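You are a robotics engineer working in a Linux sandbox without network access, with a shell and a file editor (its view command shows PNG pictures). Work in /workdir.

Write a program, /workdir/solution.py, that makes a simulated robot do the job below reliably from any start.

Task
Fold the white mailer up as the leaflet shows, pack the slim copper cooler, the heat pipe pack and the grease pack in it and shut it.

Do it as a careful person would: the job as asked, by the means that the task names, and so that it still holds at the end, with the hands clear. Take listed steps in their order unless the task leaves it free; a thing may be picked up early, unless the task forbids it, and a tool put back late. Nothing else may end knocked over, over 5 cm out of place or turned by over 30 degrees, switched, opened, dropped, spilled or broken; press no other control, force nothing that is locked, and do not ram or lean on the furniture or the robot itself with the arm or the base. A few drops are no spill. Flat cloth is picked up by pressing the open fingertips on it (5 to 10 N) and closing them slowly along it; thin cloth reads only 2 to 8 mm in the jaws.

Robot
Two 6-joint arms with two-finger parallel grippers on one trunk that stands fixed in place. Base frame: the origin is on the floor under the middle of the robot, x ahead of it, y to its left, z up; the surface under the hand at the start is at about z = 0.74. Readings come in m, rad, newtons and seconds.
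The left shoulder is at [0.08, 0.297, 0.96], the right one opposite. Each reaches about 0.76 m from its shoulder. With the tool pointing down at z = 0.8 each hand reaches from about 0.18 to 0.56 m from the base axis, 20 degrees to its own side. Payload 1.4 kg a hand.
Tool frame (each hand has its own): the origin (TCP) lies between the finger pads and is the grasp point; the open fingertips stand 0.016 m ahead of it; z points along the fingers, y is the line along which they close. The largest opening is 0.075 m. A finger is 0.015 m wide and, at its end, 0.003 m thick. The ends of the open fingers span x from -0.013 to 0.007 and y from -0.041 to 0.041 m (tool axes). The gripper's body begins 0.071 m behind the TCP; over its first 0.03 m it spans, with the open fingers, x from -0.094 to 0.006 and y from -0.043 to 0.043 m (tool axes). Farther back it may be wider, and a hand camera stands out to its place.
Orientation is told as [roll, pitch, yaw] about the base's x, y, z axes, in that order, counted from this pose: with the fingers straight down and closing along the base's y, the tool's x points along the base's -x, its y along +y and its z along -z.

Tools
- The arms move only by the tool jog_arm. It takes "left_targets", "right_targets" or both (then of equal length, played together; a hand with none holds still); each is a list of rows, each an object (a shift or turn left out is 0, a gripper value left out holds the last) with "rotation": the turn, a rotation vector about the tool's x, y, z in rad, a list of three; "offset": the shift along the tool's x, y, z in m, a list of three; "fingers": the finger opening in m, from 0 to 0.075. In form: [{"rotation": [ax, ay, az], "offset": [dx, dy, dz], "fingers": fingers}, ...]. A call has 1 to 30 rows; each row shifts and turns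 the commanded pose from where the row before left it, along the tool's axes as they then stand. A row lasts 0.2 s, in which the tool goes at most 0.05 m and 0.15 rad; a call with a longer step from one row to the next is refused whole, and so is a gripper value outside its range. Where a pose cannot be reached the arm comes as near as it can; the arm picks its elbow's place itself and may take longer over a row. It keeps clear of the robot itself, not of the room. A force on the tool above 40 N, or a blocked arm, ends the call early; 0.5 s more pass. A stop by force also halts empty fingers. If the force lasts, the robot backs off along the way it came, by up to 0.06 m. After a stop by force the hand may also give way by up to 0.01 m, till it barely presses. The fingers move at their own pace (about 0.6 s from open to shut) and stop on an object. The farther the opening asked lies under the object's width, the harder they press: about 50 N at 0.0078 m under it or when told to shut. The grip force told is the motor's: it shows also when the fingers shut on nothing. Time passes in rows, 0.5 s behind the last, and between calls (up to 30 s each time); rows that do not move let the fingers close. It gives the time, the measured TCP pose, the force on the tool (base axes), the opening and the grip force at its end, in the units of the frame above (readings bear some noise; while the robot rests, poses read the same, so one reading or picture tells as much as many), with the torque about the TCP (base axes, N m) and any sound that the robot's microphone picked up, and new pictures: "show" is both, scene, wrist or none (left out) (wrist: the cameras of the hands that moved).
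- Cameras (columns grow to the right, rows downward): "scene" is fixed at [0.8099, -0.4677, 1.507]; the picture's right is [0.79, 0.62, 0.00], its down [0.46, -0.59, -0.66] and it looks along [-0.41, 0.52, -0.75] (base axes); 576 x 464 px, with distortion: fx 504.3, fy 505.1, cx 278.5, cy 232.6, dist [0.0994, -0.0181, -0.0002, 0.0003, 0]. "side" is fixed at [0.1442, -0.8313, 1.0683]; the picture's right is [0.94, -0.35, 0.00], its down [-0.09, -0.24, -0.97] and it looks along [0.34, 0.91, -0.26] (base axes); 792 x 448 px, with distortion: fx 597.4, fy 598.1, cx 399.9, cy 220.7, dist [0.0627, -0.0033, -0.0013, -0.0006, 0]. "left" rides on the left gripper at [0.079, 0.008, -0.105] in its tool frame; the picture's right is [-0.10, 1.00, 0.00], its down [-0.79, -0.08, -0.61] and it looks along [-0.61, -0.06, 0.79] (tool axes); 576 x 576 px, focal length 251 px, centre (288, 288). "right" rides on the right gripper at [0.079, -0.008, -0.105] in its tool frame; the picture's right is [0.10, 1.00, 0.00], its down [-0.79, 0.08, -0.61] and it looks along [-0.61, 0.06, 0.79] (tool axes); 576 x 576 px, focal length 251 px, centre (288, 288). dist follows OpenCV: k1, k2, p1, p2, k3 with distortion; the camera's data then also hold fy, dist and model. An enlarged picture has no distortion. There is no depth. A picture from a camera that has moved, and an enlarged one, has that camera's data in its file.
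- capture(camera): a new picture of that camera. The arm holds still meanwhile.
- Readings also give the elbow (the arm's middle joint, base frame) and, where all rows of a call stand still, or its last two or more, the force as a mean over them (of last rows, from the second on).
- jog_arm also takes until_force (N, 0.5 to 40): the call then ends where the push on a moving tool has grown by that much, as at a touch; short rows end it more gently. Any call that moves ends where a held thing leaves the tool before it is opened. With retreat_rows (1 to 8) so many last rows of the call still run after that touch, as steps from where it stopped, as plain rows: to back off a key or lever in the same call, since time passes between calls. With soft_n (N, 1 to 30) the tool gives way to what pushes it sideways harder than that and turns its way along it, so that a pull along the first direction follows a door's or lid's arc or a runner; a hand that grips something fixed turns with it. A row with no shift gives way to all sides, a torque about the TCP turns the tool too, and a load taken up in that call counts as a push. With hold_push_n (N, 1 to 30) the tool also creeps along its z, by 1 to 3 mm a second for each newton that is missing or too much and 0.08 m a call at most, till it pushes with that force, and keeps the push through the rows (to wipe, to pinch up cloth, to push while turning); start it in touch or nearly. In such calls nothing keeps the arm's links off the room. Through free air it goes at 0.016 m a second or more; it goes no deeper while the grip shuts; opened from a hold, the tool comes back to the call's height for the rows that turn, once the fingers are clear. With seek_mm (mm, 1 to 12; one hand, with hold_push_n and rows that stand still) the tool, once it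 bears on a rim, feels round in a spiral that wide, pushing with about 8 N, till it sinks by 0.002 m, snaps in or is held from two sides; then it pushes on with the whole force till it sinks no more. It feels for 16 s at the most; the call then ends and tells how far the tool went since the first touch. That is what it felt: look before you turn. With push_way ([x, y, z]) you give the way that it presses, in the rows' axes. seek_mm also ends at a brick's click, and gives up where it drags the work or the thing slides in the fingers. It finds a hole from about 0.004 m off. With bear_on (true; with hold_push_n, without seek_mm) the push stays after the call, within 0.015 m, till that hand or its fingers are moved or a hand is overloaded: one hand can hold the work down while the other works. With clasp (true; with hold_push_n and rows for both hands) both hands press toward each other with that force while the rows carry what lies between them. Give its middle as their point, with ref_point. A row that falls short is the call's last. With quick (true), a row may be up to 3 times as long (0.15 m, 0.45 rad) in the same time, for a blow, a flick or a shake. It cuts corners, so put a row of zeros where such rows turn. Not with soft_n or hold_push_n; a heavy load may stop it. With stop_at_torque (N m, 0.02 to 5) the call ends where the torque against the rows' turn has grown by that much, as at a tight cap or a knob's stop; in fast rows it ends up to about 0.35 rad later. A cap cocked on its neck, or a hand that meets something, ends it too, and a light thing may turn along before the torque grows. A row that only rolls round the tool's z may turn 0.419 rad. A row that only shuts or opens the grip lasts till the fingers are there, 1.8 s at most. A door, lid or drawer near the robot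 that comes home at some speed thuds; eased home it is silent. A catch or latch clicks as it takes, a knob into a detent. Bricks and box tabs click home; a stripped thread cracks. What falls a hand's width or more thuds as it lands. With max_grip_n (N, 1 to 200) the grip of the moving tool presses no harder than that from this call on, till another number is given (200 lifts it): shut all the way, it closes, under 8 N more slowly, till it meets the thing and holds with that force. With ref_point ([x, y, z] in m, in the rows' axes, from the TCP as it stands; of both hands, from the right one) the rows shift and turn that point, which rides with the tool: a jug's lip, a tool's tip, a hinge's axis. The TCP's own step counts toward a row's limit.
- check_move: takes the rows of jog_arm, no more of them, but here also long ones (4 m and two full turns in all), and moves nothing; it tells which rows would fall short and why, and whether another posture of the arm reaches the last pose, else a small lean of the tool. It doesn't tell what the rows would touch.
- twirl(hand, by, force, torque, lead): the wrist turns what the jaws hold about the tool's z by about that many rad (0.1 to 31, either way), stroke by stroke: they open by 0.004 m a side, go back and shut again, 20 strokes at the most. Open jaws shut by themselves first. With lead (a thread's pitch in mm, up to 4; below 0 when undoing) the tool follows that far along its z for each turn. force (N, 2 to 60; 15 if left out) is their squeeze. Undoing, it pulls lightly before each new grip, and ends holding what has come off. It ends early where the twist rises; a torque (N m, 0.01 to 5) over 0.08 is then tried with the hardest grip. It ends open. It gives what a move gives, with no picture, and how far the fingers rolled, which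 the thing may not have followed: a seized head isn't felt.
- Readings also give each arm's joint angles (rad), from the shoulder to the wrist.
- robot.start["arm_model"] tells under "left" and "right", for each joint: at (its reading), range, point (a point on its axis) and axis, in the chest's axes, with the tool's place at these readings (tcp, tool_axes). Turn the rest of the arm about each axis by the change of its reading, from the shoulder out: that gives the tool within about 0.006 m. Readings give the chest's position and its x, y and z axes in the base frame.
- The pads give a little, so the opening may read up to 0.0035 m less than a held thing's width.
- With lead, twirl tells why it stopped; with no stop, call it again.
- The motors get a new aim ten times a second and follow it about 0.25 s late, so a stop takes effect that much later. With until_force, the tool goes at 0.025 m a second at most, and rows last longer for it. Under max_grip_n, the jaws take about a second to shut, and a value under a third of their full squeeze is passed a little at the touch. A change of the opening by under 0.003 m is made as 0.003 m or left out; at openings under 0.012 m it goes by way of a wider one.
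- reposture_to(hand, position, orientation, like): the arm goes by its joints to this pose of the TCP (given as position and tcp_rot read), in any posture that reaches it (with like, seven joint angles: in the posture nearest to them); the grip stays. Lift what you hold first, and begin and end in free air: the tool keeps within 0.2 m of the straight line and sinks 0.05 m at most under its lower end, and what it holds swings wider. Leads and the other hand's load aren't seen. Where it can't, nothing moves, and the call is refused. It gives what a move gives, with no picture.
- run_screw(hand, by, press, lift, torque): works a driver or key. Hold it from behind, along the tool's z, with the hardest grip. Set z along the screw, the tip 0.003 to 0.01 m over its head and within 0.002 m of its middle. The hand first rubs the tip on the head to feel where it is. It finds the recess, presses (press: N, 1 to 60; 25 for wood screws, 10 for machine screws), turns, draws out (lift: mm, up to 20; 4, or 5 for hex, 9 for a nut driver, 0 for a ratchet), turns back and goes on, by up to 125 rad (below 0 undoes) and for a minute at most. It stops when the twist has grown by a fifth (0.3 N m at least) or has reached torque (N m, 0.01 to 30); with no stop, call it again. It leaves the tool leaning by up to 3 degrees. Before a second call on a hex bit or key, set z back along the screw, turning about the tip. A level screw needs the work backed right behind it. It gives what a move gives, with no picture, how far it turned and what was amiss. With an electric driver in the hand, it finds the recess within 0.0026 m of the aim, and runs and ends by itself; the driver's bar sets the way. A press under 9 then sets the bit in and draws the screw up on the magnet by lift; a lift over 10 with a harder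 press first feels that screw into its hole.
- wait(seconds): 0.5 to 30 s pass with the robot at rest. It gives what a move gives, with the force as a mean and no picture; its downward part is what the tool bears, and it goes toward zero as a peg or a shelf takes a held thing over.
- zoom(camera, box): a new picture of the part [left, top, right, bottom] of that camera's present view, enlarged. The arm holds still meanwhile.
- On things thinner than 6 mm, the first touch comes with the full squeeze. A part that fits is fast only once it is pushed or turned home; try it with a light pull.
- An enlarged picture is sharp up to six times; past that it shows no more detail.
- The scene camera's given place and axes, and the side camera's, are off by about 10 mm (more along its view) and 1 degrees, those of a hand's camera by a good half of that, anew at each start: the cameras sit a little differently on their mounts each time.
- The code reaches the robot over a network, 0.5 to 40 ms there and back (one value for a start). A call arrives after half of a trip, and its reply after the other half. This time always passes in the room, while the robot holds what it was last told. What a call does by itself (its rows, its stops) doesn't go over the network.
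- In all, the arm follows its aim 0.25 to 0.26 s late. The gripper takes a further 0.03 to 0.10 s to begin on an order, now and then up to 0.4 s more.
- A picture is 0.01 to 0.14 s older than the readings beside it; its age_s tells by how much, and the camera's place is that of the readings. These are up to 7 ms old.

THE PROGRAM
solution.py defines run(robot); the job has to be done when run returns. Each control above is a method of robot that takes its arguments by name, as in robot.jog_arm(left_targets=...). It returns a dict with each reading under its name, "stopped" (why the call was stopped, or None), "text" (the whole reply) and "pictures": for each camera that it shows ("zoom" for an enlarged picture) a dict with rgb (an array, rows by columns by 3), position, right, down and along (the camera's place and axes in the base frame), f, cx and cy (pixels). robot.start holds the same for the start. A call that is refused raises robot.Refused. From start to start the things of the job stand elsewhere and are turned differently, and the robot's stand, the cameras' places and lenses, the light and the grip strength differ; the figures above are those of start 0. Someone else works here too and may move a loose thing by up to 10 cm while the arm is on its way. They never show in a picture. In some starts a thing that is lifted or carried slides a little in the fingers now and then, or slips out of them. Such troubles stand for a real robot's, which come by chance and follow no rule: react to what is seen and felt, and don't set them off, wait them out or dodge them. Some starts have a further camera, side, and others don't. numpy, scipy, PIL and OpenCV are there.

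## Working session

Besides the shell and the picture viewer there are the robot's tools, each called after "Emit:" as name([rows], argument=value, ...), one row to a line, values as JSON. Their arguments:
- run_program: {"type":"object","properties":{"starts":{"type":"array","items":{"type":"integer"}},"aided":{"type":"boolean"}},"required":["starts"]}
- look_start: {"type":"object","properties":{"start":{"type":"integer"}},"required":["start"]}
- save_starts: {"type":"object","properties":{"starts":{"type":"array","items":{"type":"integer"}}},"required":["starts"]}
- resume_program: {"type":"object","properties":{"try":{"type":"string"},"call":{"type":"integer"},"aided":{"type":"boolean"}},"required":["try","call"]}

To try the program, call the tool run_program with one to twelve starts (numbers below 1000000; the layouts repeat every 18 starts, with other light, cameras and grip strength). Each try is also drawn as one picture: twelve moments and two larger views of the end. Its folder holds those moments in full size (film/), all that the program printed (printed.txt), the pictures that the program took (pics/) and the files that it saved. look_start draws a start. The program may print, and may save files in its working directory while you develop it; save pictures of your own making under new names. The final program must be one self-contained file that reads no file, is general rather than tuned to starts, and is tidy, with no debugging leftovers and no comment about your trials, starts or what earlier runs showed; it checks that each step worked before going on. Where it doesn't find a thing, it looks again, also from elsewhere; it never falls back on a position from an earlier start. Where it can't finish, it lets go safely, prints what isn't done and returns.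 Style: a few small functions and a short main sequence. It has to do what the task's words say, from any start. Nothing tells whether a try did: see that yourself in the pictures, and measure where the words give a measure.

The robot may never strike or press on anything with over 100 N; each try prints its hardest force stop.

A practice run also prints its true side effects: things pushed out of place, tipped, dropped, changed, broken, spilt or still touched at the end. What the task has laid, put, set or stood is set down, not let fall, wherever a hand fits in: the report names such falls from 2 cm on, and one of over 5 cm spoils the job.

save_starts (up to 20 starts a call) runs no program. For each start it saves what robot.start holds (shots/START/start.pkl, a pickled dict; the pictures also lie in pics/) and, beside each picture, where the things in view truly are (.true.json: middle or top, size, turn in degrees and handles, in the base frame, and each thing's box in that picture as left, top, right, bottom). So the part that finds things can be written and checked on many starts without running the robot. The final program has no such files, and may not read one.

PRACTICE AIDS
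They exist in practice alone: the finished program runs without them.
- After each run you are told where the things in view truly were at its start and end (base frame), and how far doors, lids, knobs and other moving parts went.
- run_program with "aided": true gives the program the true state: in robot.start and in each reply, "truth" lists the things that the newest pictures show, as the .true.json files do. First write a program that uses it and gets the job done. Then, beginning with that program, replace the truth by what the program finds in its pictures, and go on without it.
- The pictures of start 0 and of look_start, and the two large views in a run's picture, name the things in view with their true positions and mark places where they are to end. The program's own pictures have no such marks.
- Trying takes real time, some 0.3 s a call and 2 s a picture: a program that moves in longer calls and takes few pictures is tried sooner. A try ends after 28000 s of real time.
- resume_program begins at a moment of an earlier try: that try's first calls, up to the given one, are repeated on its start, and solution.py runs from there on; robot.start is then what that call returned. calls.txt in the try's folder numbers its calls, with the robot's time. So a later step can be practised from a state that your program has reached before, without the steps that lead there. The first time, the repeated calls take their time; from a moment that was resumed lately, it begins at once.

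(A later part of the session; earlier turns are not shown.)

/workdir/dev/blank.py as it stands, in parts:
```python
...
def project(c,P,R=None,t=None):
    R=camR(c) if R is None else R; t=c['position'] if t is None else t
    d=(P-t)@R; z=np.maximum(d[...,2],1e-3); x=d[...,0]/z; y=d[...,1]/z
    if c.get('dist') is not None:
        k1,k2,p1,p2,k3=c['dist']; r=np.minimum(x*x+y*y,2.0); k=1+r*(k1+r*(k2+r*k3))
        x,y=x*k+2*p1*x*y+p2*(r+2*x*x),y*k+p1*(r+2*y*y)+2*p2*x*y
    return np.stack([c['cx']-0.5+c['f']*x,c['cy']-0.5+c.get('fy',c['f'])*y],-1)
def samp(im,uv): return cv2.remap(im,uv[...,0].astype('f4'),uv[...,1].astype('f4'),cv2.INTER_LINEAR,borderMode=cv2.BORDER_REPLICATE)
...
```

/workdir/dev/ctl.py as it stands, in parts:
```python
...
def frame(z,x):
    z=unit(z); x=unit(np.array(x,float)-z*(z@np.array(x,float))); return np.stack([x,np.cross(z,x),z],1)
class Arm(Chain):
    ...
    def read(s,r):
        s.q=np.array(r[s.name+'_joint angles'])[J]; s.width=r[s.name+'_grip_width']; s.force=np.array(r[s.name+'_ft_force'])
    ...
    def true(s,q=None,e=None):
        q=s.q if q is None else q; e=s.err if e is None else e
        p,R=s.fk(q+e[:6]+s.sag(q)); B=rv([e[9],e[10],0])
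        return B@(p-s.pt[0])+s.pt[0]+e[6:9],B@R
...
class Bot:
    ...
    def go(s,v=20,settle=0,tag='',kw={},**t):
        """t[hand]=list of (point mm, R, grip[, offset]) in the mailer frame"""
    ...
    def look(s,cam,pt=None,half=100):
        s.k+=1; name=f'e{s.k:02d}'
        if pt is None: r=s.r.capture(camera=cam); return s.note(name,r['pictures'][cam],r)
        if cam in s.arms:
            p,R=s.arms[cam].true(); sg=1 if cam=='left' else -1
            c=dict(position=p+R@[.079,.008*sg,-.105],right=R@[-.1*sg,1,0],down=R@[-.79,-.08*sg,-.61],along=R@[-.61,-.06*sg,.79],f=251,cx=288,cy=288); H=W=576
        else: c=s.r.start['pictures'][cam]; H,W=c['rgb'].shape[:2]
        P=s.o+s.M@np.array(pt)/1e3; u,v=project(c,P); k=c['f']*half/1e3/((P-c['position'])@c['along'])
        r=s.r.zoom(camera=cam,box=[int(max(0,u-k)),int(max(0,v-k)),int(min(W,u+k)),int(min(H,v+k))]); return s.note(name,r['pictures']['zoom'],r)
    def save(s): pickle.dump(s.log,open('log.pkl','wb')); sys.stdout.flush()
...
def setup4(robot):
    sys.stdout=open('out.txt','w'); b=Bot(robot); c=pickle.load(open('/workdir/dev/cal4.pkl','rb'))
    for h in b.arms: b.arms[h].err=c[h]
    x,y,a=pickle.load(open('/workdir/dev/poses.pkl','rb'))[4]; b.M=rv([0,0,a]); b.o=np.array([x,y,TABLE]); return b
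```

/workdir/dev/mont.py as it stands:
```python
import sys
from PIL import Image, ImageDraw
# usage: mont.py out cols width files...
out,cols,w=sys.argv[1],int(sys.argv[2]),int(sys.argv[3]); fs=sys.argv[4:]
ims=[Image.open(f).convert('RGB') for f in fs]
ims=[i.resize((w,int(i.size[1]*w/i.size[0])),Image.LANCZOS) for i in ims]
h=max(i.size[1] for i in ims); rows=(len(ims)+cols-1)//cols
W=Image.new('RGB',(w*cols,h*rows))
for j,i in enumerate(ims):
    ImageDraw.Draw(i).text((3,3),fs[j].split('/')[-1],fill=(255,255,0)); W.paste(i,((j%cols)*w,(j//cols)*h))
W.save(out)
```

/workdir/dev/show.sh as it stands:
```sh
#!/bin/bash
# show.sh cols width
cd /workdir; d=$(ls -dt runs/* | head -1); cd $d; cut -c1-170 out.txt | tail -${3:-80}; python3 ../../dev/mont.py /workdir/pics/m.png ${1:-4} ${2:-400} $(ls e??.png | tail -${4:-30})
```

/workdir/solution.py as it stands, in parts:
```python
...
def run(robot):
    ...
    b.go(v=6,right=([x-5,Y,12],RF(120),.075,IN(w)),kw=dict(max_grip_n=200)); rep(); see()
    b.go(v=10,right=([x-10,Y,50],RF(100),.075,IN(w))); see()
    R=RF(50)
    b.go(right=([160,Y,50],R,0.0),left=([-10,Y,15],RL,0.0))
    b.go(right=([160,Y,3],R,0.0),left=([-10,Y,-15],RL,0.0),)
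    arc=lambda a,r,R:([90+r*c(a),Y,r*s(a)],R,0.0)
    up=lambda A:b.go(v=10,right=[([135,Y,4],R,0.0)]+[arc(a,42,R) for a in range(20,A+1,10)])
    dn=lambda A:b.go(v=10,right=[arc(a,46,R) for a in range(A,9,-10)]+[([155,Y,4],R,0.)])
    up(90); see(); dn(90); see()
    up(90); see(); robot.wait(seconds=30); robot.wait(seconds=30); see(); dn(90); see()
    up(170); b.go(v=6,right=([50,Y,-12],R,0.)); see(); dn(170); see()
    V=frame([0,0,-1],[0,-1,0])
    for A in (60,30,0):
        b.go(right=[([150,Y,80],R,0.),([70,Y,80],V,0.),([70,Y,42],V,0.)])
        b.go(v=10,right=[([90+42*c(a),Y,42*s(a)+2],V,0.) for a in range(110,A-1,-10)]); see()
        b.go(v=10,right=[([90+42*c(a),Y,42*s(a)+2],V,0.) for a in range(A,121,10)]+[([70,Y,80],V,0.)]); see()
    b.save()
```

```bash
cd /workdir; bash dev/show.sh 7 260 | cut -c1-100 | grep -v '^ r' | tail -22
```

```text
      outer [137.3 -82.1  28.2] inner [ 98.5 -83.    5. ] gf 9.0
  >> e04 RFE=34 | ([0.358, 0.011, 0.742], -90.0, 0)
      outer [133.2 -80.8  29.9] inner [103.5 -81.1  12.1] gf 0.0
  >> e05 RFE=13 | ([0.359, 0.012, 0.742], -90.0, 0)
      outer [148.3 -80.7  45.1] inner [ 84.  -80.9   6.4] gf 0.0
  >> e06 RFE=13 | ([0.359, 0.014, 0.742], -90.0, 0)
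  >> e07 RFE=13 | ([0.359, 0.014, 0.742], -90.0, 0)
 l [-10. -80.  15.] err [ 0.7 -2.  -0.4] F [-3.8 -3.8  4.6] q [ 31.  32. 138. -22.  53.  42.] w 0.0 
 l [-10. -80. -15.] err [11.7  2.  17.6] F [-3.7 -3.  12.3] q [ 31.  38. 137. -29.  50.  43.] w 0.0 
  >> e08 RFE=90 | ([0.36, 0.011, 0.742], -90.0, 0)
  >> e09 RFE=45 | ([0.36, 0.011, 0.742], -90.0, 0)
  >> e10 RFE=93 | ([0.36, 0.011, 0.742], -90.0, 0)
  >> e11 RFE=98 | ([0.36, 0.011, 0.742], -90.0, 0)
  >> e12 RFE=57 | ([0.36, 0.011, 0.742], -90.0, 0)
  >> e13 RFE=172 | ([0.36, 0.011, 0.742], -90.0, 0)
  >> e14 RFE=97 | ([0.36, 0.012, 0.742], -90.0, 0)
  >> e15 RFE=59 | ([0.36, 0.012, 0.742], -90.0, 0)
  >> e16 RFE=77 | ([0.36, 0.011, 0.742], -90.0, 0)
  >> e17 RFE=32 | ([0.36, 0.011, 0.742], -90.0, 0)
  >> e18 RFE=63 | ([0.36, 0.011, 0.742], -90.0, 0)
  >> e19  | ([0.36, 0.011, 0.742], -90.0, 0)
  >> e20 RFE=30 | ([0.36, 0.011, 0.742], -90.0, 0)
```

View /workdir/pics/leaf.png

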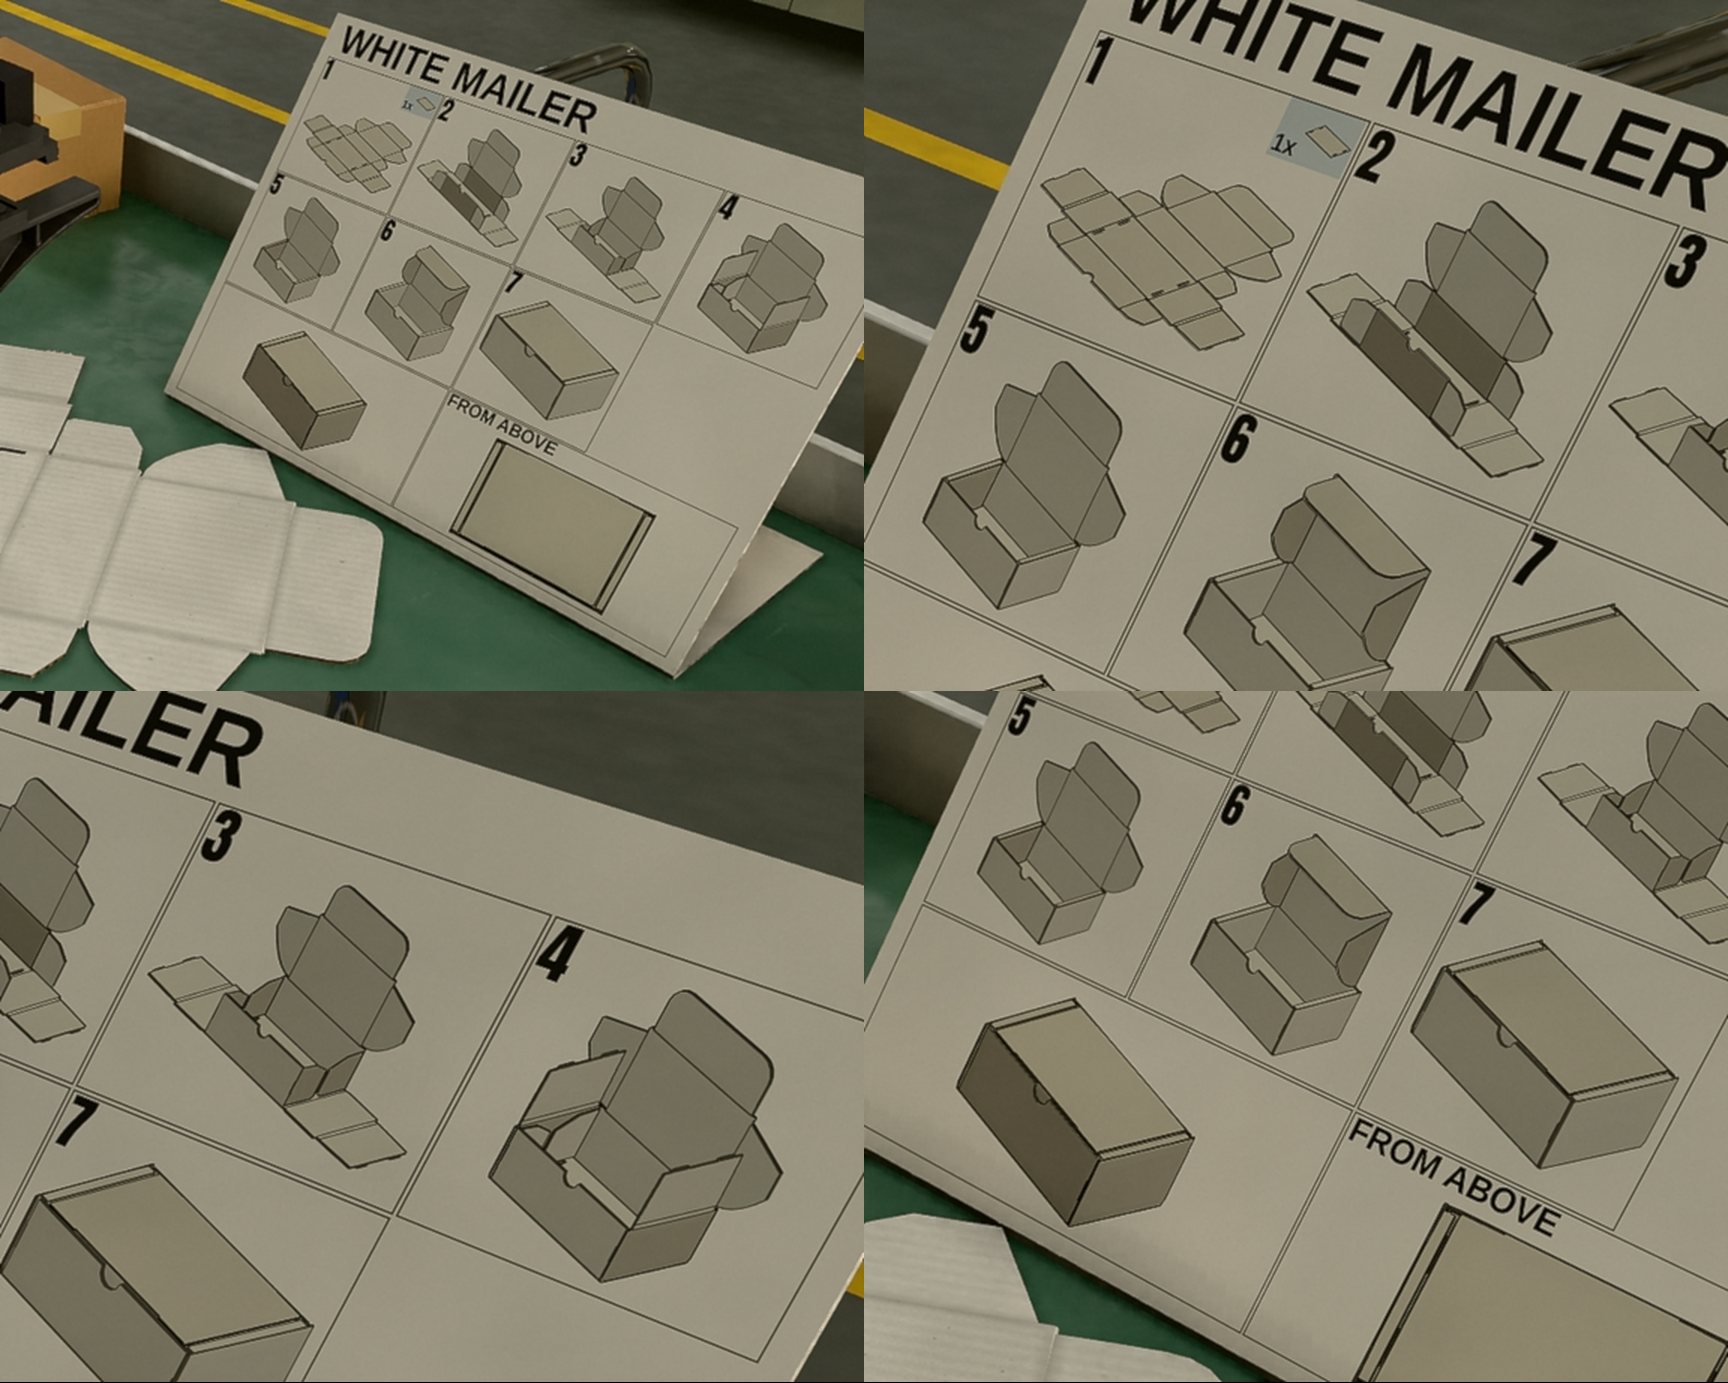

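```bash
cd /workdir; python3 - <<'E'
s=open('solution.py').read()
i=s.index('    up(90); see(); dn(90); see()')
s=s[:i]+'''    up(90); see(); dn(90); see()
    up(90); see(); dn(90); see()
    for T in (5,15,60,240):
        up(90); see()
        for k in range(max(1,T//30)): robot.wait(seconds=min(T,30))
        see(); dn(90); see()
    b.save()
'''
open('solution.py','w').write(s)
E
```

```text
(no output)
```

Emit:
run_program(starts=[4], aided=true)

```text
start 4: the program ran to its end; ended at 397 s after 87 calls; force stops 0; side effects: parcel front is still touched; picture: runs/023_start4/film.png
truly, at the start (base frame, m): white mailer middle [0.359, 0.013, 0.741], turned -90.0 degrees; slim copper cooler middle [0.464, 0.322, 0.748], turned 128.0 degrees; white mailer inside top [0.363, 0.013, 0.743], turned -90.0 degrees; heat pipe pack middle [0.448, -0.297, 0.748], turned -32.0 degrees; grease pack middle [0.633, 0.233, 0.748], turned -173.0 degrees; white mailer right outer wall middle [0.358, -0.115, 0.741], turned to -0.0 degrees (shut 90.0, open 0.0); white mailer right front ear middle [0.269, -0.101, 0.741], turned to -0.0 degrees (shut 90.0, open 0.0); white mailer right wall top middle [0.358, -0.152, 0.741], turned to 0.0 degrees (shut 90.0, open 0.0); white mailer right inner wall middle [0.358, -0.189, 0.741], turned to 0.0 degrees (shut 90.0, open 0.0); white mailer right back ear middle [0.448, -0.103, 0.741], turned to 0.0 degrees (shut 90.0, open 0.0); white mailer front wall middle [0.269, 0.014, 0.741], turned to 0.0 degrees (shut 90.0, open 0.0); white mailer back wall middle [0.45, 0.012, 0.741], turned to -0.0 degrees (shut 90.0, open 0.0); white mailer right lid wing middle [0.538, -0.096, 0.741], turned to 0.0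 degrees (shut 90.0, open 0.0); white mailer left front ear middle [0.271, 0.129, 0.741], turned to -0.0 degrees (shut 90.0, open 0.0); white mailer lid middle [0.539, 0.011, 0.741], turned to -0.0 degrees (shut 90.0, open 0.0); white mailer left outer wall middle [0.361, 0.14, 0.741], turned to -0.0 degrees (shut 90.0, open 0.0)
truly, at the end (base frame, m): white mailer middle [0.361, 0.009, 0.742], turned -90.0 degrees; slim copper cooler middle [0.464, 0.322, 0.748], turned 128.0 degrees; white mailer inside top [0.365, 0.009, 0.743], turned -90.0 degrees; heat pipe pack middle [0.448, -0.297, 0.748], turned -32.0 degrees; grease pack middle [0.633, 0.233, 0.748], turned -173.0 degrees; white mailer front wall middle [0.27, 0.01, 0.741], turned to 0.0 degrees (shut 90.0, open 0.0); white mailer right front ear middle [0.271, -0.092, 0.764], turned to 61.6 degrees (shut 90.0, open 0.0); white mailer right wall top middle [0.36, -0.156, 0.742], turned to -0.0 degrees (shut 90.0, open 0.0); white mailer right outer wall middle [0.36, -0.118, 0.742], turned to 0.0 degrees (shut 90.0, open 0.0); white mailer right inner wall middle [0.359, -0.192, 0.742], turned to 0.0 degrees (shut 90.0, open 0.0); white mailer left front ear middle [0.272, 0.125, 0.742], turned to 0.0 degrees (shut 90.0, open 0.0); white mailer left outer wall middle [0.361, 0.137, 0.742], turned to 0.0 degrees (shut 90.0, open 0.0); white mailer back wall middle [0.451, 0.009, 0.742], turned to -0.0 degrees (shut 90.0, open 0.0); white mailer left wall top middle [0.362, 0.174, 0.742], turned to -0.0 degrees (shut 90.0, open 0.0); white mailer right back ear middle [0.449, -0.106, 0.742], turned to 0.0 degrees (shut 90.0, open 0.0); white mailer left back ear middle [0.45, 0.124, 0.742], turned to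 -0.0 degrees (shut 90.0, open 0.0)
truly, parts that move: white mailer right outer wall turns from 90 (shut) to 0 (open) degrees: -0 at the start, -0 to -0 on the way, 0 at the end; white mailer right front ear turns from 90 (shut) to 0 (open) degrees: -0 at the start, -0 to 105.1 on the way, 61.6 at the end; white mailer right wall top turns from 90 (shut) to 0 (open) degrees: 0 at the start, 0 to 0 on the way, -0 at the end; white mailer right inner wall turns from 90 (shut) to 0 (open) degrees: 0 at the start, 0 to 0 on the way, 0 at the end; white mailer right back ear turns from 90 (shut) to 0 (open) degrees: 0 at the start, 0 to 0 on the way, 0 at the end; white mailer front wall turns from 90 (shut) to 0 (open) degrees: 0 at the start, 0 to 0 on the way, 0 at the end; white mailer back wall turns from 90 (shut) to 0 (open) degrees: -0 at the start, -0 to -0 on the way, -0 at the end; white mailer right lid wing turns from 90 (shut) to 0 (open) degrees: 0 at the start, 0 to 0 on the way, 0 at the end
```

```bash
cd /workdir; bash dev/show.sh 7 260 | cut -c1-100 | grep -v '^ r' | tail -16 | cut -c1-30
```

```text
  >> e08 RFE=91 | ([0.36, 0.01
  >> e09 RFE=45 | ([0.36, 0.01
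  >> e10 RFE=93 | ([0.36, 0.01
  >> e11 RFE=48 | ([0.36, 0.01
  >> e12 RFE=94 | ([0.36, 0.01
  >> e13 RFE=95 | ([0.36, 0.01
  >> e14 RFE=55 | ([0.36, 0.01
  >> e15 RFE=97 | ([0.36, 0.01
  >> e16 RFE=98 | ([0.36, 0.01
  >> e17 RFE=57 | ([0.36, 0.01
  >> e18 RFE=97 | ([0.36, 0.01
  >> e19 RFE=102 | ([0.36, 0.0
  >> e20 RFE=59 | ([0.36, 0.01
  >> e21 RFE=99 | ([0.36, 0.01
  >> e22 RFE=105 | ([0.361, 0.
  >> e23 RFE=62 | ([0.361, 0.0
```

```bash
cd /workdir; cat > solution.py <<'E'
import sys; sys.path.insert(0,'/workdir/dev')
from ctl import *
def run(robot):
    b=setup4(robot); d=np.radians; c=lambda a:np.cos(d(a)); s=lambda a:np.sin(d(a))
    see=lambda:b.look('scene')
    for xa,g in (([0,-1,0],0.075),([1,0,0],0.075),([1,0,0],0.0)):
        b.go(v=40,right=([60,0,70],frame([0,0,-1],xa),g),settle=1); b.look('side',[60,0,200],170)
        b.look('side',[60,10,125],85)
    V=lambda a:frame([0,0,-1],[s(a),-c(a),0])
    b.go(v=40,right=([0,50,12],V(0),0.075),settle=1)
    for Z in (-6,-16):
        b.go(v=6,right=([0,50,Z],V(0),0.075)); see()
        b.go(v=6,right=([0,100,Z],V(0),0.075)); see()
        b.go(v=6,right=[([0,100,Z],V(a),0.075) for a in range(2,21,2)]); see()
        b.go(v=6,right=[([0,100,Z],V(a),0.075) for a in range(18,-1,-2)]); see()
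        b.go(v=6,right=([0,50,Z],V(0),0.075)); see()
    b.save()
E
```

```text
(no output)
```

Emit:
run_program(starts=[4], aided=true)

```text
start 4: the program ran to its end; ended at 42 s after 52 calls; force stops 0; side effects: parcel is still touched; picture: runs/024_start4/film.png
truly, at the start (base frame, m): white mailer middle [0.359, 0.013, 0.741], turned -90.0 degrees; slim copper cooler middle [0.464, 0.322, 0.748], turned 128.0 degrees; white mailer inside top [0.363, 0.013, 0.743], turned -90.0 degrees; heat pipe pack middle [0.448, -0.297, 0.748], turned -32.0 degrees; grease pack middle [0.633, 0.233, 0.748], turned -173.0 degrees; white mailer right outer wall middle [0.358, -0.115, 0.741], turned to -0.0 degrees (shut 90.0, open 0.0); white mailer right front ear middle [0.269, -0.101, 0.741], turned to -0.0 degrees (shut 90.0, open 0.0); white mailer right wall top middle [0.358, -0.152, 0.741], turned to 0.0 degrees (shut 90.0, open 0.0); white mailer right inner wall middle [0.358, -0.189, 0.741], turned to 0.0 degrees (shut 90.0, open 0.0); white mailer right back ear middle [0.448, -0.103, 0.741], turned to 0.0 degrees (shut 90.0, open 0.0); white mailer front wall middle [0.269, 0.014, 0.741], turned to 0.0 degrees (shut 90.0, open 0.0); white mailer back wall middle [0.45, 0.012, 0.741], turned to -0.0 degrees (shut 90.0, open 0.0); white mailer right lid wing middle [0.538, -0.096, 0.741], turned to 0.0 degrees (shut 90.0, open 0.0); white mailer left front ear middle [0.271, 0.129, 0.741], turned to -0.0 degrees (shut 90.0, open 0.0); white mailer lid middle [0.539, 0.011, 0.741], turned to -0.0 degrees (shut 90.0, open 0.0); white mailer left outer wall middle [0.361, 0.14, 0.741], turned to -0.0 degrees (shut 90.0, open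 0.0)
truly, at the end (base frame, m): white mailer middle [0.379, 0.01, 0.742], turned -89.0 degrees; slim copper cooler middle [0.464, 0.322, 0.748], turned 128.0 degrees; white mailer inside top [0.383, 0.01, 0.743], turned -89.0 degrees; heat pipe pack middle [0.448, -0.297, 0.748], turned -32.0 degrees; grease pack middle [0.633, 0.233, 0.748], turned -173.0 degrees; white mailer back wall middle [0.469, 0.011, 0.741], turned to 0.0 degrees (shut 90.0, open 0.0); white mailer left back ear middle [0.466, 0.126, 0.742], turned to 0.0 degrees (shut 90.0, open 0.0); white mailer lid middle [0.558, 0.012, 0.741], turned to 0.0 degrees (shut 90.0, open 0.0); white mailer right back ear middle [0.469, -0.104, 0.742], turned to 0.0 degrees (shut 90.0, open 0.0); white mailer left outer wall middle [0.377, 0.137, 0.742], turned to 0.0 degrees (shut 90.0, open 0.0); white mailer right outer wall middle [0.38, -0.118, 0.742], turned to 0.0 degrees (shut 90.0, open 0.0); white mailer front wall middle [0.288, 0.009, 0.742], turned to -0.0 degrees (shut 90.0, open 0.0); white mailer left lid wing middle [0.557, 0.119, 0.742], turned to 0.0 degrees (shut 90.0, open 0.0); white mailer left wall top middle [0.377, 0.175, 0.742], turned to 0.0 degrees (shut 90.0, open 0.0); white mailer right lid wing middle [0.559, -0.095, 0.742], turned to 0.0 degrees (shut 90.0, open 0.0); white mailer left front ear middle [0.288, 0.124, 0.742], turned to 0.0 degrees (shut 90.0, open 0.0)
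truly, parts that move: white mailer right outer wall turns from 90 (shut) to 0 (open) degrees: -0 at the start, -0 to -0 on the way, 0 at the end; white mailer right front ear turns from 90 (shut) to 0 (open) degrees: -0 at the start, -0 to -0 on the way, -0 at the end; white mailer right wall top turns from 90 (shut) to 0 (open) degrees: 0 at the start, 0 to 0 on the way, -0 at the end; white mailer right inner wall turns from 90 (shut) to 0 (open) degrees: 0 at the start, 0 to 0 on the way, 0 at the end; white mailer right back ear turns from 90 (shut) to 0 (open) degrees: 0 at the start, 0 to 0 on the way, 0 at the end; white mailer front wall turns from 90 (shut) to 0 (open) degrees: 0 at the start, 0 to 0 on the way, -0 at the end; white mailer back wall turns from 90 (shut) to 0 (open) degrees: -0 at the start, -0 to -0 on the way, 0 at the end; white mailer right lid wing turns from 90 (shut) to 0 (open) degrees: 0 at the start, 0 to 0 on the way, 0 at the end
```

```bash
cd /workdir; bash dev/show.sh 7 260 | cut -c1-110; cat > dev/gshape.py <<'E'
import sys,pickle,glob; sys.path.insert(0,'/workdir/dev')
from ctl import *
from blank import samp
st=pickle.load(open('/workdir/shots/4/start.pkl','rb')); a=Arm('right',st); a.err=pickle.load(open('/workdir/dev/cal4.pkl','rb'))['right']
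L=pickle.load(open(glob.glob('/workdir/runs/024*/log.pkl')[0],'rb')); out=[]
for k,plane in ((0,'xz'),(2,'yz'),(4,'yz')):
    n,pic,last,tr=L[k]; a.read(last); p,R=a.true()
    u,v=np.meshgrid(np.arange(-130,130,0.4),np.arange(-290,30,0.4))
    P=np.stack([u,u*0-38,v],-1) if plane=='xz' else np.stack([u*0,u,v],-1)
    if plane=='xz' and (R[:,1]@(pic['position']-p))>0: P[...,1]=38
    im=samp(pic['rgb'],project(pic,p+P@R.T/1e3)); im=(255*(im/255.)**0.55).astype('u1')
    for g in range(-120,130,20):
        x=int((g+130)/.4); im[:,x]=im[:,x]//2+np.array([127,0,0],'u1'); cv2.putText(im,str(g),(x-12,12),0,.35,(255,255,0))
    for g in range(-280,30,20):
        y=int((g+290)/.4); im[y]=im[y]//2+np.array([127,0,0],'u1'); cv2.putText(im,str(g),(2,y),0,.35,(255,255,0))
    out.append(im)
Image.fromarray(np.hstack(out)).save('/workdir/pics/m2.png')
E
python3 dev/gshape.py
```

```text
 r [60.  0. 70.] err [-1.9  3.   0.7] F [ 5.  -6.4 -0.2] q [37. 39. 86. 51. 90. 39.] w 75.0 t 3
  >> e01  | ([0.359, 0.013, 0.741], -90.0, 0)
  >> e02  | ([0.359, 0.013, 0.741], -90.0, 0)
 r [60.  0. 70.] err [ 3.1 -0.  -1. ] F [-0.8  0.5 -4.5] q [ 46.  39.  88.  51.  90. -43.] w 75.0 t 8
  >> e03  | ([0.359, 0.013, 0.741], -90.0, 0)
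  >> e04  | ([0.359, 0.013, 0.741], -90.0, 0)
 r [60.  0. 70.] err [ 0.1  0.1 -0.4] F [ 0.1  0.6 -2.1] q [ 46.  39.  87.  51.  90. -43.] w 0.0 t 11
  >> e05  | ([0.359, 0.013, 0.741], -90.0, 0)
  >> e06  | ([0.359, 0.013, 0.741], -90.0, 0)
 r [ 0. 50. 12.] err [-1.1  0.7 -1.8] F [  8.4 -10.4   1.9] q [40. 63. 57. 58. 90. 41.] w 75.0 t 17
 r [ 0. 50. -6.] err [-0.7  0.3  7.7] F [ 1.2 -1.6  7.4] q [40. 63. 58. 56. 90. 41.] w 74.9 t 19
  >> e07  | ([0.359, 0.013, 0.741], -90.0, 0)
 r [  0. 100.  -6.] err [-16.9   9.8  29. ] F [ 2.8 -7.7  8.7] q [37. 79. 22. 72. 90. 38.] w 74.7 t 21
  >> e08  | ([0.381, 0.011, 0.742], -90.0, 0)
   UNREACHABLE right 3 0.0015141049291510617 [36.7 84.9 16.3 75.9 90.1 29.9]
   UNREACHABLE right 4 0.0034867176829526396 [36.9 85.4 15.4 76.5 90.1 28. ]
   UNREACHABLE right 5 0.007309528031309174 [37.  84.4 17.4 75.4 90.1 26.2]
   UNREACHABLE right 6 0.004271385906385251 [37.2 83.4 19.4 74.4 90.1 24.3]
   UNREACHABLE right 7 0.007902620939397975 [37.3 82.6 21.1 73.5 90.1 22.5]
   UNREACHABLE right 8 0.00470106195048656 [37.5 80.7 24.8 71.1 90.1 20.7]
   UNREACHABLE right 9 0.005237582485828791 [37.6 92.6  5.  83.  90.1 18.9]
 r [  0. 100.  -6.] err [ 2.6 -8.   7.8] F [-0.   0.4  7.9] q [38. 80. 24. 73. 90. 20.] w 74.9 t 24
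  >> e09  | ([0.382, 0.009, 0.742], -89.0, 0)
   UNREACHABLE right 0 0.0049304013860813406 [37.5 88.8  8.4 80.  90.1 20.6]
   UNREACHABLE right 1 0.006713973213020763 [37.3 87.6 10.9 78.8 90.1 22.5]
   UNREACHABLE right 2 0.004649937705720013 [37.2 89.4  7.2 80.6 90.1 24.3]
   UNREACHABLE right 3 0.0030349071219904805 [37.  88.6  8.8 79.8 90.1 26.2]
   UNREACHABLE right 4 0.002605099882314483 [36.9 88.3  9.5 79.5 90.1 28. ]
   UNREACHABLE right 5 0.0015354591224191344 [36.7 88.8  8.4 80.  90.1 29.9]
 r [  0. 100.  -6.] err [ 1.2 -0.3  1.6] F [ 2.5 -4.4 -0.2] q [36. 84. 17. 76. 90. 37.] w 75.0 t 27
  >> e10  | ([0.382, 0.009, 0.742], -89.0, 0)
 r [ 0. 50. -6.] err [-7.4 16.3 10.2] F [-7.2 11.7  3.2] q [39. 64. 56. 54. 91. 41.] w 74.9 t 30
  >> e11  | ([0.37, 0.009, 0.741], -90.0, 0)
 r [  0.  50. -16.] err [-8.  15.5 18.7] F [0.2 3.  9.8] q [39. 63. 57. 53. 91. 41.] w 74.9 t 31
  >> e12  | ([0.37, 0.009, 0.741], -90.0, 0)
 r [  0. 100. -16.] err [-19.5   3.2  38.1] F [ 1.6 -8.1 11.2] q [37. 79. 21. 73. 89. 38.] w 74.7 t 34
  >> e13  | ([0.379, 0.007, 0.742], -90.0, 0)
   UNREACHABLE right 4 0.001834364518827287 [36.9 85.7 16.9 74.5 90.1 28.1]
   UNREACHABLE right 5 0.005948825269397488 [37.  86.2 15.9 75.1 90.1 26.2]
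   UNREACHABLE right 6 0.006734222406751568 [37.2 85.3 17.9 74.1 90.1 24.4]
   UNREACHABLE right 7 0.0332158436892872 [37.3 84.8 18.5 73.8 90.1 22.5]
   UNREACHABLE right 8 0.0028393920825663713 [37.5 82.4 23.8 71.  90.1 20.7]
   UNREACHABLE right 9 0.004358153483114446 [37.6 90.8  6.6 79.8 90.1 18.8]
 r [  0. 100. -16.] err [ -1.  -16.5  19.4] F [-1.1 -0.8  7.7] q [38. 82. 20. 76. 89. 20.] w 74.9 t 37
  >> e14  | ([0.384, 0.003, 0.742], -89.0, 0)
   UNREACHABLE right 0 0.006312775727212794 [37.5 83.6 21.3 72.3 90.1 20.7]
   UNREACHABLE right 1 0.0042664413083622664 [37.3 83.9 20.7 72.6 90.1 22.5]
   UNREACHABLE right 2 0.0032382274587570087 [37.2 83.1 22.3 71.7 90.1 24.4]
   UNREACHABLE right 3 0.005948825269385046 [37.  86.2 15.9 75.1 90.1 26.2]
   UNREACHABLE right 4 0.001827662644976514 [36.9 85.7 17.  74.5 90.1 28.1]
 r [  0. 100. -16.] err [-4.2  0.6 20.1] F [ 0.3 -1.   3.8] q [36. 84. 16. 77. 90. 37.] w 75.0 t 40
  >> e15  | ([0.387, 0.003, 0.742], -89.0, 0)
 r [  0.  50. -16.] err [-7.7 22.3 16.7] F [-7.6 11.5  4.3] q [39. 64. 57. 52. 92. 40.] w 74.9 t 42
  >> e16  | ([0.379, 0.01, 0.742], -89.0, 0)
```

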